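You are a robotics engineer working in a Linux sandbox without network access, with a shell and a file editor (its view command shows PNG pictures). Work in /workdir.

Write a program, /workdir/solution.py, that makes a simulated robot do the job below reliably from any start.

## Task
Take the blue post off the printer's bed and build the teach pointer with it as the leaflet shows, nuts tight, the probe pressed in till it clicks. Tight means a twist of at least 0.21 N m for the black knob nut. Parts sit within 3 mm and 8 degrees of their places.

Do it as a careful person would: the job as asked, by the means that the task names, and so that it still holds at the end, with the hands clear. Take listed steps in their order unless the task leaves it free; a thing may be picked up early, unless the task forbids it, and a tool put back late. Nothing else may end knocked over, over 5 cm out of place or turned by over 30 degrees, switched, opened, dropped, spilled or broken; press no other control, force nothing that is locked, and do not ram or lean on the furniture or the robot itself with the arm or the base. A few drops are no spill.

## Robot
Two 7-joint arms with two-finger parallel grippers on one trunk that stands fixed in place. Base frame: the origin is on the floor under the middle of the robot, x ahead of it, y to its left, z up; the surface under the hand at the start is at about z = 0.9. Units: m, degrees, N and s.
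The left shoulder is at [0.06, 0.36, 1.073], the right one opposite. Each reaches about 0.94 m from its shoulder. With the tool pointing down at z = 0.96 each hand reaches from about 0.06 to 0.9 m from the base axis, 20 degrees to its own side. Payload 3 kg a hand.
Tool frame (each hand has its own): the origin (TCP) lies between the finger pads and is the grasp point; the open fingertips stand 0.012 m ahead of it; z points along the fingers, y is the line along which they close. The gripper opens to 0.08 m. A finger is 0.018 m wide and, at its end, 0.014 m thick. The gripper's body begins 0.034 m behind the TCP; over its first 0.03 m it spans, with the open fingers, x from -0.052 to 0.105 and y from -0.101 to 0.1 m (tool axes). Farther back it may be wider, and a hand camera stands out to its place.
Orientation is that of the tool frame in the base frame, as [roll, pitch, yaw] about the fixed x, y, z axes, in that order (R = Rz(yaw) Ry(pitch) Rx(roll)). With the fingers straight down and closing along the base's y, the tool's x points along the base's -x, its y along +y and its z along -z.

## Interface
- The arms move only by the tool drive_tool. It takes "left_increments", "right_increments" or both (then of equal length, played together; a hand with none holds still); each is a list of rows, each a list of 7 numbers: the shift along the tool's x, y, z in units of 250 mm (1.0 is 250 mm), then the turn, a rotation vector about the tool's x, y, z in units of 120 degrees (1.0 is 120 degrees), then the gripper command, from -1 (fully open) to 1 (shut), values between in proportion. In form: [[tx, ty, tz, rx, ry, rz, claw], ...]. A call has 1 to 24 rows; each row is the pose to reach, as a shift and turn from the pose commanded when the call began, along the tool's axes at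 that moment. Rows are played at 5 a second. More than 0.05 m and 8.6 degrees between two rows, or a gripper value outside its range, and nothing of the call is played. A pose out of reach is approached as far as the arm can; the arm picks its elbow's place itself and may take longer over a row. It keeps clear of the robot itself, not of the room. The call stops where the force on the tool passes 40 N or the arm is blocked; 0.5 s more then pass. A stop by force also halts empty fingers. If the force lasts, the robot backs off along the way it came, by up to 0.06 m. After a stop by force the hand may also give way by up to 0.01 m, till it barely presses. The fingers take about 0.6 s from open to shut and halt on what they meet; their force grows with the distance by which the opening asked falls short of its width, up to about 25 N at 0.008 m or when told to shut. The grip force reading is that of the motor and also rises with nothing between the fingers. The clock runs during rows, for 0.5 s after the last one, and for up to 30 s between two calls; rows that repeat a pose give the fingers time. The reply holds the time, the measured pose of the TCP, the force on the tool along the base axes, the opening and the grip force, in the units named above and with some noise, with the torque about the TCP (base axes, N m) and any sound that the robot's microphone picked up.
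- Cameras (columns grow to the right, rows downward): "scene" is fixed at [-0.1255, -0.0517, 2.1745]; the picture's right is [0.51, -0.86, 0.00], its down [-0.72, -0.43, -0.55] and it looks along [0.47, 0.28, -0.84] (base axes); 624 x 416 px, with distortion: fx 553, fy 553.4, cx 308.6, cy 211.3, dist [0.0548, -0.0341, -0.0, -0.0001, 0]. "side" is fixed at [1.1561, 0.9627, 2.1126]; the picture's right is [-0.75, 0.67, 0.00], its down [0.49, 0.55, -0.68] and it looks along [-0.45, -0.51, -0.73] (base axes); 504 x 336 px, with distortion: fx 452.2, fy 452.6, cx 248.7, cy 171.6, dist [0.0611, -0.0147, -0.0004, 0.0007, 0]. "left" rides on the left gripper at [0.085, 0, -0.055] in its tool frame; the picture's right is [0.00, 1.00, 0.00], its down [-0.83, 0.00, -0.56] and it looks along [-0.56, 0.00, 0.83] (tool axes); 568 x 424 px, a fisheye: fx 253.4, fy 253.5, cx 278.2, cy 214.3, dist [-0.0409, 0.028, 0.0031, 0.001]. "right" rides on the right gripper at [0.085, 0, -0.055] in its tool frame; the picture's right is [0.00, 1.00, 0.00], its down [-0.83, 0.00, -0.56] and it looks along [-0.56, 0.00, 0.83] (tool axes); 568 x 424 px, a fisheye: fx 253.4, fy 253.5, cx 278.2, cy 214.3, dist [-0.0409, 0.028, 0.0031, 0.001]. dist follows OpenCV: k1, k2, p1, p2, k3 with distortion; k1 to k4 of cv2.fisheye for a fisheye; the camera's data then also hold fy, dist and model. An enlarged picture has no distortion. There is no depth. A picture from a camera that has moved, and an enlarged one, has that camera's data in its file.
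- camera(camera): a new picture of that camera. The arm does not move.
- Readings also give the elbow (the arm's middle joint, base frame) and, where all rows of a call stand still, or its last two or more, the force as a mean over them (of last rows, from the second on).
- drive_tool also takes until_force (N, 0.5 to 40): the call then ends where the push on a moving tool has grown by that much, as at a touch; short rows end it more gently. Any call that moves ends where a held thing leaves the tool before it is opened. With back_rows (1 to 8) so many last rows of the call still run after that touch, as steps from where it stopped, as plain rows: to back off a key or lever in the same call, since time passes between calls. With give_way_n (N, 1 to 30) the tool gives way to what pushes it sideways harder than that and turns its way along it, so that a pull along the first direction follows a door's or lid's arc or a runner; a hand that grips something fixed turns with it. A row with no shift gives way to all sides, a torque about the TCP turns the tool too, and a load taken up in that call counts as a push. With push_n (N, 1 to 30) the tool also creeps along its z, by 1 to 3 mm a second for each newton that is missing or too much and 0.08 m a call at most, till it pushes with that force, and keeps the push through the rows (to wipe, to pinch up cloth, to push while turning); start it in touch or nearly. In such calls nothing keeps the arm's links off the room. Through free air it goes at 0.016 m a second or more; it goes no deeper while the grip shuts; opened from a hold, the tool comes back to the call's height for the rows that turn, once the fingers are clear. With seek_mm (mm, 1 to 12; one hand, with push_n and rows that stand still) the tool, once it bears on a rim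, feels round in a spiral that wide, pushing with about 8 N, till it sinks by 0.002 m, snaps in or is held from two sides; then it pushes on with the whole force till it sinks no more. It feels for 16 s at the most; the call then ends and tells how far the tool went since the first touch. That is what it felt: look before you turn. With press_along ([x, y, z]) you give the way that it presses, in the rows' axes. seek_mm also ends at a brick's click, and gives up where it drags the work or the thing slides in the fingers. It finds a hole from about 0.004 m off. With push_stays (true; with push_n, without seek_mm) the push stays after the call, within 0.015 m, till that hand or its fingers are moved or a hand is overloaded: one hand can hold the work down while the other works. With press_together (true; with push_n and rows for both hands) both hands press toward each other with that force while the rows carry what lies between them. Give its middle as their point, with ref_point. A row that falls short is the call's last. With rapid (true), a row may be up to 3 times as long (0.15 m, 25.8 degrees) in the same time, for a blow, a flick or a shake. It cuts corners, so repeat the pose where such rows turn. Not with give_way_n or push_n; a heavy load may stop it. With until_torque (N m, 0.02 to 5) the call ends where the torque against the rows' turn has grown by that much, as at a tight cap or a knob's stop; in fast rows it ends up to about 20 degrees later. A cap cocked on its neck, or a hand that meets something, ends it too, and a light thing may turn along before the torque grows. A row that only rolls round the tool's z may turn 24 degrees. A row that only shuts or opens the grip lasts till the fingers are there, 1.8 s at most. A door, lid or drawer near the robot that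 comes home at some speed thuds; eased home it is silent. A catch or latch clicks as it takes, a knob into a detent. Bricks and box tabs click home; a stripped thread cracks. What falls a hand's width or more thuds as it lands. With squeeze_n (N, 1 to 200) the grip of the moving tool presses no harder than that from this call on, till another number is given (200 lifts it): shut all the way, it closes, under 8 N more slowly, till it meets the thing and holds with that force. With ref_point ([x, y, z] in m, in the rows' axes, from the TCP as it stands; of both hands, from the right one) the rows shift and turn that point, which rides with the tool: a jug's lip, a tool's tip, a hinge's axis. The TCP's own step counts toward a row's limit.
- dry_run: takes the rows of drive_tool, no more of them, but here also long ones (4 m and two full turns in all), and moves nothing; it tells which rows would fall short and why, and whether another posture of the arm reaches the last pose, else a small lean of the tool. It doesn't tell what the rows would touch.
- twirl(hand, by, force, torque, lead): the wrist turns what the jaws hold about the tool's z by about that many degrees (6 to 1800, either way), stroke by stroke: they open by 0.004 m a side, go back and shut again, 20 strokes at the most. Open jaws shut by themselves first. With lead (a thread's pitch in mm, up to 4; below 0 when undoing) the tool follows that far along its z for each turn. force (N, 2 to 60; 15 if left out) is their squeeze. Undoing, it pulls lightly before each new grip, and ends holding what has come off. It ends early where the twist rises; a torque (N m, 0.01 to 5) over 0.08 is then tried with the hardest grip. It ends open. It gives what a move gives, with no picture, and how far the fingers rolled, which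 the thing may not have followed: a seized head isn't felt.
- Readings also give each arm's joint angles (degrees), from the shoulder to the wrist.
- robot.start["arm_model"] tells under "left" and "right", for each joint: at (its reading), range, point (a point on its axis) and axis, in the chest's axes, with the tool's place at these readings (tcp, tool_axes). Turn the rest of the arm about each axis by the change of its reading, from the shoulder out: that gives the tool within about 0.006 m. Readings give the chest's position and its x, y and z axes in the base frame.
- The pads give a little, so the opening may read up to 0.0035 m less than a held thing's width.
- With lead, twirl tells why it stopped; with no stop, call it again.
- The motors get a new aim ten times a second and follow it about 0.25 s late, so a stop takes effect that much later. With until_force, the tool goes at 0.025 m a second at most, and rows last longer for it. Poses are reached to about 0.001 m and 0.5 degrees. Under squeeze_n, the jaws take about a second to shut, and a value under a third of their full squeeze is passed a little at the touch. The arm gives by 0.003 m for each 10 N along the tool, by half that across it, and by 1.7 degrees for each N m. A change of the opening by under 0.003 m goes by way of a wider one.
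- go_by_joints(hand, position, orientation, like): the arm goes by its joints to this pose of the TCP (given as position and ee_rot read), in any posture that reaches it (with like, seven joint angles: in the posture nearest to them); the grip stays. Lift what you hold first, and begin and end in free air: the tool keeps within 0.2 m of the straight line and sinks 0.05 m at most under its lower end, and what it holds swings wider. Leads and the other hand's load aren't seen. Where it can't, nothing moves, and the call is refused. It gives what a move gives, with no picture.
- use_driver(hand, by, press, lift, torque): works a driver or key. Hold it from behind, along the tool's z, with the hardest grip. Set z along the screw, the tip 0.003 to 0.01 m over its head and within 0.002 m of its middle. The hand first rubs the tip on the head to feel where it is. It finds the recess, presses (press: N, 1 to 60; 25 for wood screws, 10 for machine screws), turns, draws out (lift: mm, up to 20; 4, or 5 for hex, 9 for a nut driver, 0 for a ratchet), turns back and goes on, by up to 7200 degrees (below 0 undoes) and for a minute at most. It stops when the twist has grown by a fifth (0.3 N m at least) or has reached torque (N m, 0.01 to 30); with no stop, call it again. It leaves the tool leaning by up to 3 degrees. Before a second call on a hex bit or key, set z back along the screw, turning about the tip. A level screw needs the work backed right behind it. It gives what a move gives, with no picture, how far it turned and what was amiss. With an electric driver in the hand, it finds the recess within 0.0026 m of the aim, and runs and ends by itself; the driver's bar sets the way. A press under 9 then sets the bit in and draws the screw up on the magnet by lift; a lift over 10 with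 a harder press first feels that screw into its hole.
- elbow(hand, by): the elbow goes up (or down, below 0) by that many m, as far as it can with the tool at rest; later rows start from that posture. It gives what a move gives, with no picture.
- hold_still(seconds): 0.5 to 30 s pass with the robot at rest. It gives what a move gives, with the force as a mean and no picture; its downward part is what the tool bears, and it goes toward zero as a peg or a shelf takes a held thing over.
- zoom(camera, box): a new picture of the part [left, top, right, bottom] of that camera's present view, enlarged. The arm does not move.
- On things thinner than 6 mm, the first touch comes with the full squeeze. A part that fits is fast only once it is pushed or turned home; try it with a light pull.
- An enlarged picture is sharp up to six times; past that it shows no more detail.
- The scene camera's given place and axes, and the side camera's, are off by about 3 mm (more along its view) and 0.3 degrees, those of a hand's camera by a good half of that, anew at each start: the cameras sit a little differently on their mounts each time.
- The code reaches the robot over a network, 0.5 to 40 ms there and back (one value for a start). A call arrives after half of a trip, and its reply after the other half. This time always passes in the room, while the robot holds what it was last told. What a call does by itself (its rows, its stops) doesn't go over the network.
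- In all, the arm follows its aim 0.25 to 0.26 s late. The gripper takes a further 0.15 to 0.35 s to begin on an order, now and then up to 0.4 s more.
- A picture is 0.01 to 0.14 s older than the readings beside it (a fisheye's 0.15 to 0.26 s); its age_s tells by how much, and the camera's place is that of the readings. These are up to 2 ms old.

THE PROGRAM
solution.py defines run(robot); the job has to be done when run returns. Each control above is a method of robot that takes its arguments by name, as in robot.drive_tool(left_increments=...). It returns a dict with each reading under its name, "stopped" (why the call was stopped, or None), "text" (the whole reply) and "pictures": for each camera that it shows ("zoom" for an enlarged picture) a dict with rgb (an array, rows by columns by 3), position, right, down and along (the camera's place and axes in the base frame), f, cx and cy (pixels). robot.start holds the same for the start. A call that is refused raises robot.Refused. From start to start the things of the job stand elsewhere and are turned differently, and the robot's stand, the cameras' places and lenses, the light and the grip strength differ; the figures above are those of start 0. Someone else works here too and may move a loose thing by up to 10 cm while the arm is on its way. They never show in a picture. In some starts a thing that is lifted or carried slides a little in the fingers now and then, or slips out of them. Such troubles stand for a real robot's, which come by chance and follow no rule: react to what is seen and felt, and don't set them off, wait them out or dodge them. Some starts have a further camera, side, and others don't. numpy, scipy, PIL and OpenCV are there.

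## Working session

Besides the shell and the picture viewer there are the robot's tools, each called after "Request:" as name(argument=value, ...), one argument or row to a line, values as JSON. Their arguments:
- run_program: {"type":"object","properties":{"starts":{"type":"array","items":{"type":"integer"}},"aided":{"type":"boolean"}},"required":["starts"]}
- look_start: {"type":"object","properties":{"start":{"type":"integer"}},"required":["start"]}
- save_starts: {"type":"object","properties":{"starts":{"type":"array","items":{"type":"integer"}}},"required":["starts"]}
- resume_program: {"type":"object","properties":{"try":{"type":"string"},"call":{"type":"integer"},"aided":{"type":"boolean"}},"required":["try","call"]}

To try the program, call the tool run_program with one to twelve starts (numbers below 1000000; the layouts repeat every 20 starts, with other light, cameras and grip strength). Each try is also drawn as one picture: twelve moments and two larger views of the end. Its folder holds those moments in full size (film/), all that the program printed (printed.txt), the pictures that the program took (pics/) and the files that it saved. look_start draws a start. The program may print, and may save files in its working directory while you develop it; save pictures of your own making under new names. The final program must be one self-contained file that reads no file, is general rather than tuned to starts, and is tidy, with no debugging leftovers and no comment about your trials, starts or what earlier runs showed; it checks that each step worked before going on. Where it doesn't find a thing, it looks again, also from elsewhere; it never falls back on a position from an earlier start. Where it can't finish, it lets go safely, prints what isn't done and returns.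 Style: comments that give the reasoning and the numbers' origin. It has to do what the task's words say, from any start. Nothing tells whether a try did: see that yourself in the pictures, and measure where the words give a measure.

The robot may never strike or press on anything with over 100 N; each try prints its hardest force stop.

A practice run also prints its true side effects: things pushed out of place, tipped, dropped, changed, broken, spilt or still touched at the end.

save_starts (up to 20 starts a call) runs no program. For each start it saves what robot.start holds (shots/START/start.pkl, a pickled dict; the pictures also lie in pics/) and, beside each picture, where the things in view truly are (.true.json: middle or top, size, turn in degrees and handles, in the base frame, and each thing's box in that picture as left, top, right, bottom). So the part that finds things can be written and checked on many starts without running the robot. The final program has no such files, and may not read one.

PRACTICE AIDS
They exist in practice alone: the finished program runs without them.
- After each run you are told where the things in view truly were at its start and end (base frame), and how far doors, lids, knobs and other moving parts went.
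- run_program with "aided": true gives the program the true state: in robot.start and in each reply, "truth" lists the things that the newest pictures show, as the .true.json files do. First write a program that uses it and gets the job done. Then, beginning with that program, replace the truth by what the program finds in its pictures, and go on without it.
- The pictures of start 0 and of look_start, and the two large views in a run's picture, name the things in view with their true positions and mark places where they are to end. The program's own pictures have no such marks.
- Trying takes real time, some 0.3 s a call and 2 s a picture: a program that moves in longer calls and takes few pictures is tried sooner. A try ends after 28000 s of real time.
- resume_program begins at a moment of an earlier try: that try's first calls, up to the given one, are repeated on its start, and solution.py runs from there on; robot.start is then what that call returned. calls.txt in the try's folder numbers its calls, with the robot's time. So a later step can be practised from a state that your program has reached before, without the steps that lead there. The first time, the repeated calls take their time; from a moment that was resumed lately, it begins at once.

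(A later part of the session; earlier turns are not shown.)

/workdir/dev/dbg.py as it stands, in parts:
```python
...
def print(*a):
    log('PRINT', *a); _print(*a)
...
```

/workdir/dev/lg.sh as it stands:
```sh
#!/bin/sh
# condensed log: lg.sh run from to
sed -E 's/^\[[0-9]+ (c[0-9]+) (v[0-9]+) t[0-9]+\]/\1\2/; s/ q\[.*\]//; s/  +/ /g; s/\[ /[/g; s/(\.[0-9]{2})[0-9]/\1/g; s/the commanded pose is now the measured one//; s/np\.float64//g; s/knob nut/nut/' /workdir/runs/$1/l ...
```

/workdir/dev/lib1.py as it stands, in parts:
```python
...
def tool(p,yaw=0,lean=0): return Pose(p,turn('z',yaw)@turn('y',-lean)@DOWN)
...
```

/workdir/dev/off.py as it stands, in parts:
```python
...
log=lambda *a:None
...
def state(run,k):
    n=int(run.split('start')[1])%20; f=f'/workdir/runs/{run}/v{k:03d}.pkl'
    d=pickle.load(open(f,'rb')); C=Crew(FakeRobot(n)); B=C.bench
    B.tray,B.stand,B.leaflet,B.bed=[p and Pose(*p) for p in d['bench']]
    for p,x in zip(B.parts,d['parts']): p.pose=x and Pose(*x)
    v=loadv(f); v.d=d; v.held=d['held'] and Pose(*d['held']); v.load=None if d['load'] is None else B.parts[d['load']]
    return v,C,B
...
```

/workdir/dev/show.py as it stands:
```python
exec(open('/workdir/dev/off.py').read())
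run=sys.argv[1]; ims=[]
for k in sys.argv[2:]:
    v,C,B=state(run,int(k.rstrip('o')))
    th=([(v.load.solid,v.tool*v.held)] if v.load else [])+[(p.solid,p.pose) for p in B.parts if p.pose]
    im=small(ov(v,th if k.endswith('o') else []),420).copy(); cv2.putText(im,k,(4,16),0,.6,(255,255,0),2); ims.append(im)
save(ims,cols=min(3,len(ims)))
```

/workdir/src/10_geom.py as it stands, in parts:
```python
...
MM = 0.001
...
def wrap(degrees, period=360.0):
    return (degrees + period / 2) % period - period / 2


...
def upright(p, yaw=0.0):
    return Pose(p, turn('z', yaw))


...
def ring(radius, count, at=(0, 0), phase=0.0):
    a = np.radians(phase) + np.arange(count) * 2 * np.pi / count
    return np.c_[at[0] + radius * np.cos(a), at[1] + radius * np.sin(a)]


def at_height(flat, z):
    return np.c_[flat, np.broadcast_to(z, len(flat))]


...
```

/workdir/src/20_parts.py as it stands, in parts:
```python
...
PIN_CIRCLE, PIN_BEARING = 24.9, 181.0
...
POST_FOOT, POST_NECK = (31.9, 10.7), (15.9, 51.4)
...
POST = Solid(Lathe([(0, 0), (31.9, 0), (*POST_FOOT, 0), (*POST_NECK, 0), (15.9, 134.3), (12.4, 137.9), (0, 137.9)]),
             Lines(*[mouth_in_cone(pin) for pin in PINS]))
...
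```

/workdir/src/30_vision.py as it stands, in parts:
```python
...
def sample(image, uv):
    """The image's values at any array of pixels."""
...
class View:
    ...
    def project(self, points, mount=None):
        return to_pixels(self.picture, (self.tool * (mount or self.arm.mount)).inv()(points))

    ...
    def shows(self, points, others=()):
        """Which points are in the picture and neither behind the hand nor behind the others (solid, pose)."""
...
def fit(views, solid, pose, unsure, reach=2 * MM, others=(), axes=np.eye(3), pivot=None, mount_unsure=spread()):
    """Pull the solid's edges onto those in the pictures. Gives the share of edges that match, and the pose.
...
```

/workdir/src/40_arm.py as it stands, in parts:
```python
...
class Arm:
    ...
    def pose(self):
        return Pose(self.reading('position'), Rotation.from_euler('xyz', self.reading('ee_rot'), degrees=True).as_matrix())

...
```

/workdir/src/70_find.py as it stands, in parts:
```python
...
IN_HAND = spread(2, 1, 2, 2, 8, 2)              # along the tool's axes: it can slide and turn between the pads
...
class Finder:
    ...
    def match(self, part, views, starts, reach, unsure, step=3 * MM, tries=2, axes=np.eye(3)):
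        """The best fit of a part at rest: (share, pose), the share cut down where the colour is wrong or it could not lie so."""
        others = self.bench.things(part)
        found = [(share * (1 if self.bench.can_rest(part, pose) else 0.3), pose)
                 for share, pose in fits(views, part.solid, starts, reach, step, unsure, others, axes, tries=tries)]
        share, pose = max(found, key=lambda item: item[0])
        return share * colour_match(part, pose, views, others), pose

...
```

```bash
cd /workdir; cat > /tmp/sp.py <<'EOF'
exec(open('/workdir/dev/off.py').read())
import re
def mouth_marks(view, pose, others):
    radii = PIN_CIRCLE + np.array([-2.5, 0, 2.5])
    cone = np.array([at_height(ring(r, 360, phase=PIN_BEARING), np.interp(r, *zip(POST_NECK, POST_FOOT))) for r in radii]) * MM
    points = pose(cone)
    shown = view.shows(points[1], [(POST, pose), *others])
    grey = np.log(sample(view.hsv, view.project(points))[..., 2] + 0.01).mean(0)
    def mean(values, first, last): return np.mean([np.roll(values, -k) for k in range(first, last + 1)], 0)
    dark = np.minimum(mean(grey, -21, -15), mean(grey, 15, 21)) - mean(grey, -7, 7)
    return (np.maximum(dark, 0) * (mean(shown, -21, 21) == 1)).reshape(3, 120).sum(0), dark, shown
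for run in sorted(glob.glob('runs/040_*')):
    run = run.split('/')[1]; out = []
    for l in open(f'runs/{run}/log.txt'):
        m = re.match(r'\[\d+ c\d+ v(\d+) t\d+\] (bed \S+ \(.*?\)|hover blue post|in hand blue post) (\S+) \((\S+) (\S+) (\S+) y(\S+) t(\S+)\)', l)
        if m and len(out) < 9:
            k = int(m[1]); v, C, B = state(run, k)
            x, y, z, yaw, t = map(float, m.groups()[3:])
            if v.load: pose = v.tool * v.held
            else: pose = upright(B.stand.p + np.array([x, y, z]) * MM, yaw)
            if v.load: pose = fit([v], POST, pose, IN_HAND, 3*MM, [], v.tool.R)[1]
            s, dark, shown = mouth_marks(v, pose, [])
            b = s.argmax(); second = np.roll(s, -b)[20:100].max()
            out.append('%s%d %+d(%.2f/%.2f)' % (m[2][0], k, wrap(b, 120), s.max(), second))
    print(run[9:], ' '.join(out))
EOF
export OMP_NUM_THREADS=1; python /tmp/sp.py
```

```text
100 b20 -25(1.33/0.15) b21 -22(2.32/0.32) h22 -1(0.78/0.18) i23 -1(0.76/0.25) i24 +4(0.37/0.06) h29 -2(0.74/0.04) i30 -2(0.58/0.03) i31 -2(0.51/0.06)
101 b20 -14(0.66/0.18) b21 -17(1.33/0.02) h22 +3(0.57/0.09) i23 -3(0.28/0.00) i24 +1(0.86/0.05) h29 -2(0.77/0.05) i30 -2(0.60/0.02) i31 -1(0.58/0.03)
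102 b20 +19(0.59/0.17) b21 +21(0.88/0.32) h22 -2(0.52/0.00) i23 -1(0.60/0.03) i24 +0(0.44/0.04) h29 -1(0.74/0.05) i30 +1(0.61/0.07) i31 -1(0.65/0.05)
103 b22 -59(1.07/0.02) b23 +57(0.69/0.00) h24 +0(1.03/0.05) i25 +1(0.90/0.03) i26 -6(1.55/0.08) h32 +0(0.85/0.06) i33 -1(0.78/0.03) i34 -1(0.58/0.04)
104 b20 -38(1.75/0.00) b21 -39(1.75/0.00) h22 -1(0.28/0.05) i23 +0(0.41/0.21) i24 +2(0.65/0.02) h30 +1(1.18/0.04) i31 +3(0.81/0.02) i32 +4(0.72/0.07)
105 b20 +56(0.98/0.02) b21 +48(0.51/0.30) h22 +2(0.92/0.02) i23 +3(0.87/0.01) i24 +0(2.12/0.19) h30 +0(0.85/0.15) i31 +0(0.71/0.06) i32 -1(0.57/0.01)
106 b26 -5(0.43/0.13) b27 -12(0.70/0.09) h28 +3(0.32/0.03) i29 +1(0.43/0.04) i30 -1(0.61/0.01) h35 -1(1.10/0.03) i36 -1(0.87/0.02) i37 -1(0.56/0.00)
109 b18 +1(0.44/0.05) b19 +3(1.49/0.02) h20 +3(0.41/0.06) i21 +4(0.39/0.01) i22 +2(0.41/0.00) h27 +1(0.94/0.04) i28 +1(0.85/0.11) i29 +0(0.89/0.04)
110 b24 +12(0.49/0.06) b25 +12(0.78/0.11) h26 +3(0.47/0.04) i27 +2(0.50/0.03) i28 +1(0.40/0.00) h34 -2(0.94/0.09) i35 -1(0.77/0.18) i36 +1(0.76/0.02)
113 b20 +10(0.38/0.02) b21 +7(0.49/0.06) h22 +3(0.95/0.16) i23 +1(0.84/0.10) i24 -1(1.11/0.06) h29 -2(0.90/0.13) i30 -1(0.88/0.14) i31 +0(0.61/0.03)
114 b24 -17(0.42/0.07) b25 -21(1.54/0.11) h26 +0(0.31/0.07) i27 -1(0.38/0.09) i28 +3(0.68/0.01) h33 -1(0.81/0.02) i34 -1(0.79/0.06) i35 +0(0.81/0.04)
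119 b24 -18(0.43/0.01) b25 -22(1.09/0.00) h26 -23(0.56/0.15) i27 -26(0.42/0.03) i28 -22(0.44/0.04) h33 -24(1.73/0.01) i34 -23(1.22/0.04) i35 -25(0.92/0.06) i36 -26(0.88/0.06)
```

```bash
cd /workdir; for r in 100 101 102 103 104 105 106 109 110 113 114; do echo == $r; sh dev/lg.sh 040_start$r | grep -n -i "yoke\| ! \|Trouble" | grep -v "snap\|stock" | head -24; done
```

```text
== 100
21:c77v23 PRINT Trouble: the right arm refused: it found no way there; nothing moved
41:c142v32 pick yoke False r c2.8 (36 161 26) yaw90 lean-0
42:c153v33 hover yoke 0.92 (35.4 159.2 10.0 y-0.1 t0.3) [-0.61 -1.68 -0.6 ]
43:c160v34 in hand yoke 0.80 (35.7 159.8 37.2 y-0.1 t0.2) [-0.11 0.33 -0.09 0.08 0.06 -0.02]
44:c160v34 put yoke False r c1.8 (-69 -180 22) yaw0 lean-5
45:c166v35 in hand yoke 0.83 (-70.2 -180.4 30.2 y-89.8 t4.4) [-0.03 0.02 -0.11 0.11 -0.03 0. ]
47:c170v35 pick yoke True r c2.0 (-136 -180 17) yaw0 lean8
48:c176v36 hover yoke 0.98 (-69.8 -179.8 4.5 y-89.7 t3.9) [0.52 0.02 -0.49]
49:c183v37 in hand yoke 0.95 (-69.0 -179.8 21.7 y-89.9 t3.8) [-0.24 0.03 0.13 0.12 -0.04 -0.12]
50:c183v37 put yoke True r c0.6 (0 -67 75) yaw90 lean12
51:c188v38 in hand yoke 0.96 (-0.5 0.3 184.5 y-0.2 t0.3) [0.02 0.04 -0.11 -0.09 -0.03 -0.06]
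53:c192v38 lowered yoke 0.48 [0.7 -0.8 1. ]
54:c196v39 seated yoke 0.94 (-0.2 -0.4 68.1 y0.1 t0.1)
111:c543v72 ! drive_tool stopped in row 2 (right hand): the held thing left the tool;  [] None
112:c551v72 ! drive_tool stopped in row 2 (right hand): the held thing left the tool;  [] None
113:c555v72 ! drive_tool stopped in row 2 (right hand): the held thing left the tool;  [] None
== 101
18:c62v21 PRINT Trouble: the right hand is hemmed in at [0.67 0.01 1.12]
20:c62v21 PRINT Trouble: the right hand is hemmed in at [0.67 0.01 1.12]
43:c152v32 pick yoke True r c3.7 (35 225 16) yaw-90 lean8
44:c163v33 hover yoke 0.98 (35.4 159.2 9.7 y-0.2 t0.2) [0.35 0.04 1.07]
45:c170v34 in hand yoke 0.97 (35.7 158.7 16.8 y-0.1 t7.6) [-0.2 -0.41 -7.15 7.77 0.08 -0.05]
46:c170v34 put yoke True r c1.2 (0 -68 73) yaw90 lean16
47:c176v35 in hand yoke 0.83 (-0.2 -2.4 162.7 y179.9 t22.5) [0. 2.46 -22.51 22.27 -0.03 -0.02]
49:c179v36 in hand yoke 0.89 (-0.4 11.2 182.6 y-179.8 t2.5) [0.04 -10.64 -1.19 -2.55 -0.19 0.01]
51:c182v37 in hand yoke 0.84 (0.7 2.1 183.4 y-179.9 t0.2) [0.01 -2.09 -0.16 0.06 -0.02 -0. ]
53:c184v37 ! drive_tool stopped in row 24 (right hand): the held thing left the tool;  [] None
54:c185v37 PRINT Trouble: the yoke slipped out of the fingers
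57:c201v41 seated yoke 0.13 (0.3 -0.1 67.8 y0.6 t0.3)
58:c204v42 seated yoke 0.12 (0.1 -0.3 67.6 y0.5 t0.4)
59:c208v43 seated yoke 0.09 (-0.1 -0.1 68.1 y-0.6 t0.3)
60:c231v53 measured yoke 0.81 (4.3 3.2 83.3 y3.2 t18.3)
61:c231v53 pick yoke True l c2.5 (3 69 91) yaw-87 lean11
62:c241v54 hover yoke 0.94 (3.9 2.8 83.7 y3.1 t18.0) [-0.39 -0.33 0.38]
63:c249v55 in hand yoke 0.76 (-3.2 5.7 172.0 y-0.8 t31.2) [-0.32 2. -23.73 24.34 0.51 0.04]
64:c249v55 put yoke True l c1.8 (0 71 69) yaw-90 lean37
65:c254v56 in hand yoke 0.55 (1.0 1.2 186.6 y0.2 t0.4) [0.32 0.02 0.78 -0.43 0. 0.13]
67:c258v56 lowered yoke -0.02 [0.4 -0.7 0.4]
68:c262v57 seated yoke 0.93 (-0.1 -0.3 67.9 y-0.7 t0.3)
86:c420v65 PRINT Trouble: the left arm did not get to [0.25 -0.22 0.96]: None
90:c434v68 PRINT Trouble: the left arm did not get to [0.25 -0.22 0.96]: None
== 102
39:c141v32 pick yoke False r c8.4 (35 157 25) yaw-90 lean-19
40:c152v33 hover yoke 0.94 (35.5 160.9 10.1 y0.0 t0.2) [0.13 0.28 0.3 ]
41:c159v34 in hand yoke 0.91 (34.9 161.1 24.3 y0.1 t0.3) [-0.62 0.12 0.1 0.19 0.29 0.06]
42:c159v34 put yoke False r c5.5 (35 -211 20) yaw-90 lean-16
43:c166v34 ! go_by_joints stopped (right hand): the held thing left the tool;  ['heard: thud'] thud
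44:c167v34 PRINT Trouble: the yoke slipped out of the fingers
47:c181v38 seated yoke 0.00 (0.2 0.0 67.8 y-0.1 t0.1)
48:c184v39 seated yoke 0.00 (-0.8 -0.3 67.9 y4.1 t0.2)
49:c187v40 seated yoke 0.00 (-0.7 -0.4 68.0 y4.1 t0.3)
51:c211v50 measured yoke 0.92 (52.3 -200.4 19.1 y-177.7 t42.5)
52:c211v50 PRINT Trouble: the yoke cannot be gripped where it is
56:c246v63 measured yoke 0.87 (52.3 -200.5 19.1 y-177.8 t42.5)
57:c246v63 PRINT Trouble: the yoke cannot be gripped where it is
60:c269v68 measured yoke 0.86 (52.4 -200.8 18.7 y-177.7 t42.3)
61:c269v68 PRINT Trouble: the yoke cannot be gripped where it is
65:c310v81 measured yoke 0.89 (52.4 -200.9 18.6 y-177.8 t42.6)
66:c310v81 PRINT Trouble: the yoke cannot be gripped where it is
69:c328v86 measured yoke 0.88 (52.5 -200.7 19.3 y-177.8 t42.6)
70:c328v86 PRINT Trouble: the yoke cannot be gripped where it is
74:c364v99 measured yoke 0.87 (52.6 -201.1 18.8 y-177.7 t42.2)
75:c364v99 PRINT Trouble: the yoke cannot be gripped where it is
78:c386v104 measured yoke 0.86 (52.6 -200.8 18.8 y-177.7 t42.3)
79:c386v104 PRINT Trouble: the yoke cannot be gripped where it is
83:c418v115 PRINT Not done: the yoke is not built in; the nut is not built in; the knob nut is not built in; the collar is not built in; the cap is not b
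== 103
32:c114v30 ! drive_tool stopped in row 2 (right hand): it sank and bears again, or is held from two sides;  [] None
43:c147v35 pick yoke True r c3.1 (35 227 17) yaw-90 lean8
44:c159v36 hover yoke 0.99 (34.8 160.0 9.8 y-0.2 t0.2) [-0. -0.82 0.78]
45:c166v37 in hand yoke 0.96 (35.1 160.1 39.5 y-0.6 t0.1) [-0.02 0.11 0.41 0.06 -0. -0.39]
46:c166v37 put yoke True r c1.6 (0 -66 75) yaw90 lean8
47:c172v38 in hand yoke 0.94 (-0.2 2.7 181.5 y-179.7 t3.6) [0.18 -2.57 -3.37 3.56 0.12 0.11]
49:c176v38 lowered yoke 15.71 [-0.4 -0.1 -0.7]
50:c178v39 in hand yoke 0.92 (-0.0 0.6 83.8 y179.8 t0.1) [0. -0.74 -0.03 -0.19 -0.02 0.05]
51:c179v39 ! drive_tool stopped in row 2 (right hand): the force on the tool passed its limit at 40 N (the readings are from after the stop);  [] None
52:c180v39 PRINT Trouble: the yoke slipped out of the fingers
55:c195v43 seated yoke 0.91 (-0.3 -0.2 67.5 y2.1 t0.3)
106:c558v66 PRINT Trouble: the cap is not where it was
== 104
41:c138v33 pick yoke True l c2.8 (36 227 16) yaw-90 lean8
42:c147v34 hover yoke 0.88 (34.9 160.3 10.2 y-0.4 t0.2) [-0.64 -0.36 0.7 ]
43:c154v35 in hand yoke 0.94 (35.3 160.3 33.1 y-0.1 t0.1) [0.04 0.25 0.39 0.01 -0.02 0.33]
44:c154v35 put yoke True l c1.4 (-0 66 75) yaw-90 lean8
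45:c159v36 in hand yoke 0.93 (-0.5 -0.3 185.0 y-0.0 t0.1) [0.01 -0.13 -0.11 0.01 -0.04 0.07]
47:c163v36 lowered yoke 0.45 [-0.1 -0.6 -0.3]
48:c167v37 seated yoke 0.92 (0.1 -0.1 68.3 y-0.5 t0.0)
61:c208v42 ! drive_tool stopped in row 2 (left hand): the held thing left the tool;  [] None
62:c228v42 ! drive_tool stopped in row 2 (left hand): the held thing left the tool;  [] None
63:c232v42 ! drive_tool stopped in row 2 (left hand): the held thing left the tool;  [] None
64:c240v42 ! drive_tool stopped in row 2 (left hand): the held thing left the tool;  [] None
87:c406v53 ! drive_tool stopped in row 2 (right hand): the held thing left the tool;  [] None
88:c426v53 ! drive_tool stopped in row 2 (right hand): the held thing left the tool;  [] None
== 105
41:c141v33 pick yoke False l c2.1 (36 161 23) yaw-90 lean1
42:c147v34 hover yoke 0.90 (35.9 161.0 9.9 y-0.2 t0.2) [-0.2 0.58 -0.84]
43:c154v35 in hand yoke 0.93 (36.7 159.9 24.3 y-0.3 t0.3) [0.1 -0.32 0.2 -0.28 -0.38 -0.08]
44:c154v35 put yoke False l c1.0 (-70 -179 18) yaw0 lean-5
45:c159v36 in hand yoke 0.89 (-69.7 -178.9 30.7 y90.1 t4.5) [-0.01 -0.07 0.01 0.05 -0.11 -0.06]
47:c163v36 pick yoke True l c0.9 (-137 -180 17) yaw0 lean8
48:c169v37 hover yoke 0.99 (-70.4 -179.7 4.6 y90.2 t3.8) [0.33 -0.3 -0.15]
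49:c176v38 in hand yoke 0.93 (-84.4 -179.6 -18.5 y90.1 t32.5) [0.16 10.01 -41.28 28.68 -0.5 -0.09]
50:c176v38 put yoke True l c1.4 (-0 73 83) yaw-90 lean41
51:c182v39 in hand yoke 0.53 (0.0 2.7 185.9 y0.2 t0.6) [0.01 2.98 1.38 -0.5 -0.02 0. ]
53:c186v39 lowered yoke 8.01 [0.8 3. -0.3]
54:c188v40 in hand yoke 0.67 (1.3 -5.4 81.9 y-0.2 t0.3) [0.23 -6.22 5.69 -0.21 -0.32 0.08]
55:c189v40 ! drive_tool stopped in row 2 (left hand): it sank and bears again, or is held from two sides;  [] None
56:c189v40 sought yoke -7.97 [0.5 0.3 0. ] stopped in row 2 (left hand): it sank and bears again, or is held from two sides; 
57:c193v41 seated yoke 0.81 (0.4 -0.0 68.1 y-0.3 t0.1)
== 106
42:c157v38 pick yoke True l c3.3 (36 227 16) yaw-90 lean8
43:c164v39 hover yoke 0.98 (35.0 159.6 10.1 y-0.5 t0.3) [-0.56 -1.27 1.02]
44:c171v40 in hand yoke 0.95 (34.7 160.5 24.2 y-0.3 t0.3) [-0.38 -0.12 0.47 0.04 0.17 0.06]
45:c171v40 put yoke True l c2.1 (0 65 75) yaw-90 lean8
46:c177v41 in hand yoke 0.95 (-0.4 0.4 184.9 y-0.5 t0.2) [-0.03 -0.56 -0.41 0.19 0. 0.03]
48:c181v41 lowered yoke 0.05 [1. 0.2 0.2]
49:c185v42 seated yoke 0.93 (-0.0 -0.1 68.0 y-0.5 t0.2)
62:c249v47 ! drive_tool stopped in row 2 (left hand): the held thing left the tool;  [] None
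63:c273v47 ! drive_tool stopped in row 2 (left hand): the held thing left the tool;  [] None
88:c421v57 ! drive_tool stopped in row 2 (right hand): the held thing left the tool;  [] None
89:c425v57 ! drive_tool stopped in row 2 (right hand): the held thing left the tool;  [] None
== 109
38:c133v30 pick yoke True r c3.3 (35 226 15) yaw-90 lean12
39:c140v31 hover yoke 0.79 (34.9 159.2 9.6 y-0.2 t0.1) [0.42 0.03 1.47]
40:c147v32 in hand yoke 0.95 (34.7 159.7 23.0 y-0.2 t0.1) [0.02 0.61 0.18 0.07 -0.01 -0.06]
41:c147v32 put yoke True r c1.2 (-0 -66 74) yaw90 lean12
42:c153v33 in hand yoke 0.95 (-0.6 0.1 185.3 y179.8 t0.3) [-0.04 -0.68 -0.37 0.18 0.01 -0.05]
44:c157v33 lowered yoke -0.15 [-0.2 0. 0.2]
45:c161v34 seated yoke 0.93 (0.4 -0.1 67.9 y179.7 t0.2)
59:c274v40 ! drive_tool stopped in row 2 (right hand): the held thing left the tool;  [] None
76:c377v48 ! drive_tool stopped in row 1 (left hand): the held thing left the tool;  [] None
77:c425v48 ! drive_tool stopped in row 2 (left hand): the held thing left the tool;  [] None
== 110
33:c124v32 ! drive_tool stopped in row 2 (right hand): it sank and bears again, or is held from two sides;  [] None
44:c154v37 pick yoke True r c4.5 (36 226 16) yaw-90 lean9
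45:c166v38 hover yoke 0.94 (35.0 160.1 10.0 y-0.3 t0.2) [-0.21 0.09 0.26]
46:c173v39 in hand yoke 0.94 (35.2 160.0 24.1 y-0.6 t0.2) [0.11 -0.04 0.43 -0.07 -0.01 -0.35]
47:c173v39 put yoke True r c1.8 (0 -66 74) yaw90 lean8
48:c179v40 in hand yoke 0.90 (0.1 2.6 178.1 y179.8 t7.3) [-0.42 -2.4 -7.08 7.13 0.09 -0.47]
50:c182v41 in hand yoke 0.96 (0.8 1.7 184.7 y179.4 t0.2) [-0.12 -2.27 -0.44 -0.13 -0.18 -0.14]
52:c186v41 lowered yoke 10.80 [0.5 -9.3 -2.5]
53:c188v42 in hand yoke 0.91 (0.3 0.0 80.5 y-180.0 t0.4) [0.55 -2.83 1.75 0.26 0.26 0.42]
54:c189v42 ! drive_tool stopped in row 2 (right hand): the held thing left the tool;  [] None
55:c190v42 PRINT Trouble: the yoke slipped out of the fingers
58:c205v46 seated yoke 0.87 (0.1 0.1 67.6 y1.1 t0.1)
== 113
39:c138v32 pick yoke True l c2.2 (35 227 17) yaw-90 lean13
40:c144v33 hover yoke 0.94 (34.5 159.6 9.9 y-0.5 t0.1) [-1.29 -0.76 -0.93]
41:c151v34 in hand yoke 0.95 (34.5 159.4 24.2 y-0.3 t0.3) [0.21 0.09 0.33 -0.15 -0.07 0.15]
42:c151v34 put yoke True l c0.7 (0 66 75) yaw-90 lean12
43:c156v35 in hand yoke 0.93 (-0.3 -0.6 184.7 y-0.1 t0.2) [-0.02 -0.3 -0.16 0.04 0.02 -0.02]
45:c160v35 lowered yoke 0.21 [0. 0.2 -0.4]
46:c164v36 seated yoke 0.92 (-0.1 -0.3 68.1 y-0.7 t0.1)
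66:c289v44 PRINT Trouble: the nut has not got tight
68:c302v47 seated yoke 0.87 (-0.4 0.6 67.2 y-1.3 t0.3)
88:c413v57 ! drive_tool stopped in row 2 (right hand): the held thing left the tool;  [] None
120:c582v73 ! drive_tool stopped in row 14 (left hand): the force on the tool changed by as much as was asked; the commanded pose now lies on the row's li
== 114
41:c146v36 pick yoke False l c2.2 (35 160 25) yaw-90 lean0
42:c152v37 hover yoke 0.90 (34.6 160.2 9.7 y-0.5 t0.1) [-0.11 0.68 0.39]
43:c159v38 in hand yoke 0.94 (34.6 160.4 24.3 y-0.5 t0.3) [-0.03 0.27 0.36 -0.17 0.16 -0.01]
44:c159v38 put yoke False l c1.4 (-71 156 21) yaw-180 lean4
45:c164v39 in hand yoke 0.94 (-72.1 157.2 30.2 y-90.2 t4.4) [-0.01 0.03 0.08 0.14 -0.05 -0.01]
47:c168v39 pick yoke True r c1.0 (-137 156 16) yaw-0 lean8
48:c179v40 hover yoke 0.99 (-71.7 156.1 4.6 y-89.9 t3.7) [-0.1 -0.05 0.13]
49:c186v41 in hand yoke 0.96 (-70.6 156.6 14.3 y-89.8 t11.8) [-0.39 2.15 -7.89 -8.02 -0.08 0.08]
50:c186v41 put yoke True r c0.8 (0 -69 73) yaw90 lean20
51:c191v42 in hand yoke 0.79 (0.3 1.8 167.8 y-0.2 t14.3) [-0.06 1.6 -17.53 -14.19 0.16 0.02]
53:c194v43 in hand yoke 0.80 (-0.1 -0.3 185.5 y-0.1 t0.1) [0.04 -0.01 0.04 0.07 -0.06 -0.02]
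55:c198v43 lowered yoke 13.07 [-0.1 0.1 1. ]
56:c200v44 in hand yoke 0.78 (-0.0 -3.2 83.6 y-0.1 t0.6) [0.04 -2.55 2.52 -0.58 0.07 -0.01]
57:c201v44 ! drive_tool stopped in row 2 (right hand): it sank and bears again, or is held from two sides;  [] None
58:c201v44 sought yoke -2.79 [-0.7 -0.7 1. ] stopped in row 2 (right hand): it sank and bears again, or is held from two sides; 
59:c205v45 seated yoke 0.91 (0.3 0.1 68.1 y-0.1 t0.1)
```

```bash
cd /workdir; cat src/40_arm.py src/55_crew.py src/60_plan.py; sed -n 176,183p runs/040_start103/calls.txt | cut -c1-400
```

```text
# ---------------------------------------------------------------- an arm

FINGERS_DOWN = np.diag([-1.0, 1.0, -1.0])


def tool_pose(p, yaw=0.0, lean=0.0):
    """Fingers down, the camera looking toward yaw; lean swings the fingertips that way too."""
    return Pose(p, turn('z', yaw) @ turn('y', -lean) @ FINGERS_DOWN)


def line(start, end, pace, spin=7.5):
    """Poses from after start to end, at most pace and spin (degrees) apart."""
    step = start.step_to(end)
    count = int(max(np.linalg.norm(step[:3]) / pace, np.degrees(np.linalg.norm(step[3:])) / spin)) + 1
    return [start.nudged(step * (k + 1) / count) for k in range(count)]


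class Arm:
    """One arm with its hand and camera. load is the part in the fingers, held its pose in the tool frame, width the grip's."""

    def __init__(self, robot, side):
        self.robot, self.side, self.reply = robot, side, robot.start
        self.chain = Chain(robot.start, side)
        self.lens = robot.start['pictures'][side]
        axes = np.c_[self.lens['right'], self.lens['down'], self.lens['along']]
        self.mount = self.pose.inv() * Pose(self.lens['position'], Rotation.from_matrix(axes).as_matrix())
        self.aim, self.claw = self.pose, -1.0
        self.load = self.held = self.width = None
        self.mishaps = []           # the poses that it was working from when something went wrong

    def bad_luck(self, tool):
        """A cost that makes the next try differ from those that failed."""
        steps = [tool.step_to(mishap) for mishap in self.mishaps]
        return sum(np.linalg.norm(step[:3]) < 30 * MM and np.linalg.norm(step[3:]) < np.radians(25) for step in steps)

    def reading(self, name):
        return self.reply[f'{self.side}_{name}']

    @property
    def pose(self):
        return Pose(self.reading('position'), Rotation.from_euler('xyz', self.reading('ee_rot'), degrees=True).as_matrix())

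    @property
    def opening(self):
        return self.reading('gripper_width')

    @property
    def force(self):
        return np.array(self.reading('wrist_force'))

    @property
    def joints(self):
        return np.radians(self.reading('joint angles'))

    def call(self, control, aim=None, **arguments):
        """Run one of the robot's controls that is to end at aim. Raises Trouble where the load is lost on the way."""
        try:
            self.reply = control(**arguments)
        except self.robot.Refused as refusal:
            raise Trouble(f'the {self.side} arm refused: {refusal}') from None
        self.aim = self.pose if 'is now the measured one' in self.reply['text'] else aim or self.aim
        if self.load and ('left the tool' in (self.reply['stopped'] or '') or self.opening < 0.4 * self.width):
            part, self.load, self.aim = self.load, None, self.pose
            self.set_opening(min(self.width + FINGER_PLAY, WIDEST))
            raise Trouble(f'the {part.name} slipped out of the fingers')
        return self.reply['stopped']

    def play(self, poses, **options):
        """Run through the poses. Gives why the arm stopped early, if it did.

        Rows count from the commanded pose, which is not among the readings, so aim keeps track of it.
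        """
        for i in range(0, len(poses), 24):
            first, batch = self.aim, poses[i:i + 24]
            rows = [np.r_[step[:3] / 0.25, np.degrees(step[3:]) / 120, self.claw].tolist() for step in map(first.step_to, batch)]
            if self.call(self.robot.drive_tool, batch[-1], **{f'{self.side}_increments': rows}, **options):
                if self.aim is batch[-1]:
                    # The command then lies on the way, as far along as the tool got.
                    way = [pose for a, b in zip([first, *batch], batch) for pose in line(a, b, 0.2 * MM, 0.2)]
                    self.aim = min([first, *way], key=lambda pose: np.linalg.norm(pose.step_to(self.pose) * [1, 1, 1, 0.1, 0.1, 0.1]))
                break
        return self.reply['stopped']

    def confirm_arrival(self, target):
        step = self.pose.step_to(target)
        if self.reply['stopped'] or np.linalg.norm(step[:3]) > 6 * MM or np.degrees(np.linalg.norm(step[3:])) > 2.5:
            self.aim = self.pose
            raise Trouble(f'the {self.side} arm did not get to {np.round(target.p, 3)}: {self.reply["stopped"]}')

    def move(self, *targets, pace=20 * MM):
        """Straight through free air. The arm lags, so a row is repeated at each corner."""
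        self.play([pose for a, b in zip([self.aim, *targets], targets) for pose in [*line(a, b, pace), b]])
        self.confirm_arrival(targets[-1])

    def feel(self, target, force, pace=4 * MM):
        """Straight and slowly, till the push grows by force. Gives whether it did."""
        return bool(self.play(line(self.aim, target, pace, 3.0), until_force=force))

    def seek(self, force):
        """Press down, and feel round for the hole that the load has missed."""
        self.play([self.aim] * 2, push_n=force, seek_mm=4, press_along=(self.aim.R.T @ -UP).tolist())
        self.aim = self.pose

    def swing(self, postures, last):
        """By the joints, through the postures to the pose last. In pieces of 50 degrees, which keep the tool as near
        to a straight line as go_by_joints demands."""
        steps = [q for a, b in zip([self.joints, *postures], postures) if np.abs(b - a).max() > np.radians(2)
                 for q in np.linspace(a, b, int(np.abs(b - a)[:6].max() / np.radians(50)) + 2)[1:]] or postures[-1:]
        targets = [Pose(p, R) for p, R in zip(*self.chain.forward(np.array(steps))[2:])]
        for posture, target in zip(steps, targets[:-1] + [last]):
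            with warnings.catch_warnings():
                warnings.simplefilter('ignore')     # of a level tool's many Euler angles, any will do
                angles = Rotation.from_matrix(target.R).as_euler('xyz', degrees=True)
            self.call(self.robot.go_by_joints, target, hand=self.side, position=target.p.tolist(),
                      orientation=angles.tolist(), like=np.degrees(posture).tolist())
            self.confirm_arrival(target)

    def set_opening(self, width, **options):
        self.claw = float(np.clip(1 - 2 * width / WIDEST, -1, 1))
        self.play([self.aim] * 2, **options)

    def settle(self):
        """Let the arm come to rest, and the camera's picture (up to 0.26 s old) catch up."""
        self.call(self.robot.hold_still, seconds=0.5)

    def look(self):
        return View(self.robot.camera(camera=self.side)['pictures'][self.side], self)

    def zoom(self, points, margin=8 * MM):
        """An enlarged picture that frames the points."""
        seen = (self.pose * self.mount).inv()(np.atleast_2d(points))
        uv = to_pixels(self.lens, seen)
        size = np.array(self.lens['rgb'].shape[1::-1])
        half = np.ptp(uv, axis=0).max() / 2 + margin * self.lens['f'] / np.linalg.norm(seen, axis=1).min()
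        half = np.clip(half, size[0] / 12, 0.45 * size[1])     # sharp up to six times
        middle = np.clip((uv.min(0) + uv.max(0)) / 2, half, size - 1 - half)
        box = [int(v) for v in np.r_[middle - half, middle + half]]
        return View(self.robot.zoom(camera=self.side, box=box)['pictures']['zoom'], self)

    def viewpoint(self, target, distance, yaw, elevation):
        """The tool pose from which the camera sees target at that distance, heading and angle below level.

        The camera looks 56 degrees below level with the fingers straight down. The target is put 14 degrees
        off the picture's middle, away from the fingers.
        """
        R = tool_pose((0, 0, 0), yaw, 56 + 14 - elevation).R
        sight = turn('z', yaw) @ turn('y', elevation) @ [1, 0, 0]
        return Pose(target - distance * sight - R @ self.mount.p, R)


# ---------------------------------------------------------------- both arms together

class Crew:
    """Gets one arm at a time to where it is needed, while the other waits out of the way."""

    def __init__(self, robot):
        self.arms = [Arm(robot, 'left'), Arm(robot, 'right')]
        self.bench = Bench(self.arms)
        self.working = None         # the way that an arm is on or was on last; None when both are parked

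    def waiting_place(self, arm):
        """Beside the work and higher than anything there."""
        return tool_pose((0.3, -0.56 * arm.chain.hand, TABLE + 0.43))

    def travel(self, way):
        """Go to the way's first stop."""
        arm = way.arm
        if self.working and self.working.arm is not arm:
            self.park()
        self.working = way
        out, postures, back_in = Space(self.bench, arm).route(way)
        if out[1:]:
            arm.move(*out[1:])
        arm.swing(postures, back_in[0])
        if back_in[1:]:
            arm.move(*back_in[1:])
        if not arm.load and abs(arm.opening - way.stops[0][1]) > 1.5 * MM:
            arm.set_opening(way.stops[0][1])

    def park(self):
        if self.working:
            arm = self.working.arm
            place = self.waiting_place(arm)
            postures, reached = arm.chain.postures([place])
            self.travel(Way(0, arm, [(place, arm.opening)], postures[np.where(reached, arm.chain.strain(postures), np.inf).argmin()]))
            self.working = None

    def easiest(self, options_of, least, arms=None):
        """The easiest way for one of the arms; the one at work is preferred. options_of(space) gives an arm's options."""
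        best = None
        for arm in arms or self.arms:
            space, change = Space(self.bench, arm), float(not self.working or self.working.arm is not arm)
            options = [(cost + change, stops) for cost, stops in options_of(space)]
            best = space.easiest(options, least, best.cost if best else np.inf) or best
        return best


# ---------------------------------------------------------------- choosing grips and places

Goal = namedtuple('Goal', 'is_seat places')         # places: (cost, the part's pose, how far above it to begin)

HOVER = 9 * MM                      # a held part waits this far over what it is to go on to
MOST_LEAN = 95                      # degrees from straight down
STROKES = (100, 70, 45)             # degrees that a nut is turned by at a time, as the post leaves room


def lean_cost(tool):
    """Fingers pointing down and closing level are best."""
    lean, roll = np.degrees(np.arccos(np.clip(tool.R[2, [2, 1]], -1, 1))) - [180, 90]
    return (lean / 50) ** 2 + (roll / 20) ** 2 if abs(lean) < MOST_LEAN and abs(roll) < 40 else np.inf


def turned_about(centre, degrees, pose):
    """The pose turned about the vertical through centre."""
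    return upright(centre, degrees) * pose.shifted(-centre)


def leaving(tool, width):
    """The stops at which the fingers let go and draw back."""
    return [(tool, width + FINGER_PLAY), (tool.backed(APPROACH), width + FINGER_PLAY)]


def best_over(grips, ends, search, enough=40):
    """The cheapest Way that search(grip, bound) finds.

    Grips are tried from the least leaning on, as judged at ends (lists of the part's poses), and only a few
    more once one works.
    """
    leans = [sum(min(lean_cost(pose * grip.tool) for pose in poses) for poses in ends) for grip in grips]
    best, bound = None, np.inf
    for lean, grip in sorted(zip(leans, grips), key=lambda item: item[0] + item[1].cost):
        if lean + grip.cost >= bound or not enough:
            break
        way = search(grip, bound - grip.cost)
        if way:
            best, bound = way, grip.cost + way.cost - 0.1
        enough -= best is not None
    return best


class Planner:
    def __init__(self, bench, arms):
        self.bench, self.arms = bench, arms

    def seat_goal(self, part):
        # The post's top would meet the hand's body before the collar is down, so that may slide the last bit alone.
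        shorts = np.array([0, 13, 19, 25] if part.solid is COLLAR else [0]) * MM
        return Goal(True, [(30 * short, seat.raised(short), part.entry + HOVER - short)
                           for seat in self.bench.seats(part) for short in shorts])

    def ground_plan(self, part):
        """All that takes up room on the tray, seen from above."""
        return cKDTree(np.vstack([pose(solid.skin)[:, :2] for solid, pose in self.bench.things(part) if solid is not TRAY]))

    def rest_goal(self, part, tilt):
        """The freest spots on the tray, for the part to rest at that tilt; away from here and from parts needed sooner."""
        bench = self.bench
        radius = np.hypot(*part.resting(np.zeros(3), 0, tilt)(part.solid.skin).T[:2]).max()
        inside = np.array(TRAY_INSIDE) * MM
        flat = lattice(*[spaced(-half, half, 10 * MM) for half in inside])
        spots = bench.tray(at_height(flat, TRAY_FLOOR * MM))
        to_things = self.ground_plan(part).query(spots[:, :2])[0] - radius
        to_rim = (inside - np.abs(flat)).min(1) - radius
        sooner = [other.pose.p for other in bench.parts[:bench.parts.index(part) + 1] if other.pose] + [bench.stand.p]
        costs = (np.where((to_things > 8 * MM) & (to_rim > 4 * MM), 0, np.inf)
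                 + 2 * np.maximum(1 - to_things / 0.05, 0) ** 2 + np.maximum(1 - to_rim / 0.025, 0) ** 2
                 + 3 * np.maximum(1 - cKDTree(sooner).query(spots)[0] / 0.17, 0))
        places = []
        while np.isfinite(costs.min()) and len(places) < (48 if tilt % 180 else 7):
            cost, spot = costs.min(), spots[costs.argmin()]
            places += [(cost, part.resting(spot, yaw, tilt), 25 * MM) for yaw in range(0, 360 if tilt % 180 else 1, 30)]
            costs[np.linalg.norm(spots - spot, axis=1) < 35 * MM] = np.inf
        return Goal(False, places)

    def perch_goal(self, yoke):
        """Places where the yoke leans on the tray's rim, with an end sticking out for the fingers to get round."""
        ground, places = self.ground_plan(yoke), []
        fingers = lattice([-47, -40, 40, 47], [-9, 0, 9], [0]) * MM
        footprint = np.vstack([yoke.solid.sparse_skin, fingers])
        spaces = [Space(self.bench, arm, yoke) for arm in self.arms]
        for (yaw, (along, out)), over in itertools.product(zip((0, 90, 180, 270), [TRAY_INSIDE, TRAY_INSIDE[::-1]] * 2), (46, 33)):
            slope = np.degrees(np.arcsin((TRAY_RIM - TRAY_FLOOR) / (over + yoke.solid.box[1, 1] / MM)))
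            on_rim = Pose(R=turn('x', slope)) * Pose((0, -over * MM, 0))
            for x in spaced(51 - along, along - 51, 12):
                pose = self.bench.tray * upright((0, 0, 0), yaw) * Pose(np.array([x, out, TRAY_RIM]) * MM) * on_rim
                room = ground.query(pose(footprint)[:, :2])[0].min()
                if room < 3 * MM or (yoke.pose and np.linalg.norm(pose.p - yoke.pose.p) < 30 * MM):
                    continue
                # The grip by the end, which this is all for, has to be possible there; at two leans, for a margin.
                ways = [[self.pick_way(space, yoke, [pose], grip) for space in spaces] for grip in yoke.seat_grips[:2]]
                if all(map(any, ways)):
                    places.append((8 * MM / room + min(way.cost for way in ways[0] if way), pose, 25 * MM))
        return Goal(False, sorted(places, key=lambda place: place[0])[:16])

    def rest_goals(self, part, tilt):
        """Where to put a part that can't go to its seat as it is: each a step nearer that than the next."""
        if part.solid is YOKE:
            yield self.perch_goal(part)
        if part.solid is not YOKE or tilt > 30:
            yield self.rest_goal(part, 0)
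        if tilt > 30 and len(part.rests) > 1:
            yield self.rest_goal(part, min(part.rests, key=lambda rest: abs(rest - 95)))
        if tilt > 130:
            # Close to the floor the hand swings through 75 degrees in all. From 110 a low part topples on to its side.
            yield from (self.rest_goal(part, rest) for rest in (110, 180))

    def goals(self, part):
        return itertools.chain([self.seat_goal(part)], self.rest_goals(part, part.pose.tilt))

    def in_the_way(self, part):
        """The loose parts, nearest first, without which there would be a grip for this one."""
        loose = [other for other in self.bench.parts if other is not part and other.pose and other not in self.bench.built]
        for other in sorted(loose, key=lambda other: np.linalg.norm(other.pose.p - part.pose.p)):
            pose, other.pose = other.pose, None
            possible = any(self.choose_pick(part, goal) for goal in self.goals(part))
            other.pose = pose
            if possible:
                yield other

    def lift(self, part):
        """How far the part has to go straight up to be free of what it stands in or on."""
        own = part.pose(part.solid.skin)
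        middle = part.pose(part.solid.middle)[:2]
        radius = np.linalg.norm(own[:, :2] - middle, axis=1).max()
        rest = np.vstack([pose(solid.skin) for solid, pose in self.bench.things(part)])
        top = rest[np.linalg.norm(rest[:, :2] - middle, axis=1) < radius, 2].max(initial=0)
        return max(top - own[:, 2].min() + HOVER, 14 * MM)

    def pick_way(self, space, part, poses, grip, lift=14 * MM, bound=np.inf):
        tools = [pose * grip.tool for pose in poses]
        return space.easiest([(lean_cost(tool), leaving(tool, grip.width)[::-1] + [(tool, grip.width), (tool.raised(lift), grip.width)])
                              for tool in tools], bound=bound)

    def place_way(self, space, part, goal, held, width, spins=(0,), bound=np.inf):
        """The easiest way to put the part, held like that, at one of the goal's places."""
        options, grip = [], held.inv()
        for cost, place, rise in goal.places:
            for tool in [pose * grip for pose in part.alike(place, spins)]:
                total, stops = cost + lean_cost(tool), [(tool.raised(rise), width), (tool, width)]
                if total >= bound:
                    continue
                if goal.is_seat and part.solid is NUT:
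                    ends = [turned_about(place.p, -stroke, tool) for stroke in STROKES[:2]]
                    options += [(total + rank, stops + [(end, width)] + leaving(end, width)) for rank, end in enumerate(ends)]
                else:
                    options.append((total, stops + leaving(tool, width)))
        return space.easiest(options, bound=bound)

    def choose_pick(self, part, goal):
        """The way to grip the part from which it can be put at one of the goal's places, both with the least trouble."""
        spaces, lift = [Space(self.bench, arm, part) for arm in self.arms], self.lift(part)
        ends = [part.alike(pose, part.spins) for pose in [part.pose] + [place for _, place, _ in goal.places[:1]]]

        def search(grip, bound):
            found, spins = None, [spin for spin in part.spins if spin % grip.every == 0]
            # On the seat the part's turn about its axis counts, so pick and place have to agree in it.
            pairs = [([spin], [spin]) for spin in spins] if goal.is_seat else [(spins, part.spins)]
            for (here, there), space in itertools.product(pairs, spaces):
                pick = self.pick_way(space, part, part.alike(part.pose, here), grip, lift, bound)
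                place = pick and self.place_way(space, part, goal, grip.tool.inv(), grip.width, there, bound - pick.cost)
                if place:
                    found = pick._replace(cost=pick.cost + place.cost)
                    bound = found.cost - 0.1
            return found

        return best_over(part.seat_grips if goal.is_seat else part.grips, ends, search) if goal.places else None

    def stroke_way(self, nut, seat):
        """The easiest way to turn a nut that is on its stud, all the way down."""
        spaces, poses = [Space(self.bench, arm, nut) for arm in self.arms], nut.alike(seat)

        def search(grip, bound):
            options = [(lean_cost(tool) + rank, leaving(tool, grip.width)[::-1] + leaving(turned_about(seat.p, -stroke, tool), grip.width))
                       for tool in [pose * grip.tool for pose in poses] for rank, stroke in enumerate(STROKES)]
            return min(filter(None, [space.easiest(options, bound=bound) for space in spaces]), key=lambda way: way.cost, default=None)

        # The twist that the fingers can give hangs on the grip, so that counts threefold.
        return best_over([grip._replace(cost=3 * grip.cost) for grip in nut.grips], [poses], search)
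176 308.6 s drive_tool
177 309.7 s hold_still
178 309.7 s zoom
179 320.7 s drive_tool
180 322.8 s drive_tool
181 324.4 s drive_tool
182 327.2 s go_by_joints
183 328.2 s hold_still
```

```bash
cd /workdir; export OMP_NUM_THREADS=1; python dev/show.py 040_start102 34o 35 49 50o 67 68o
```

```text
(no output)
```

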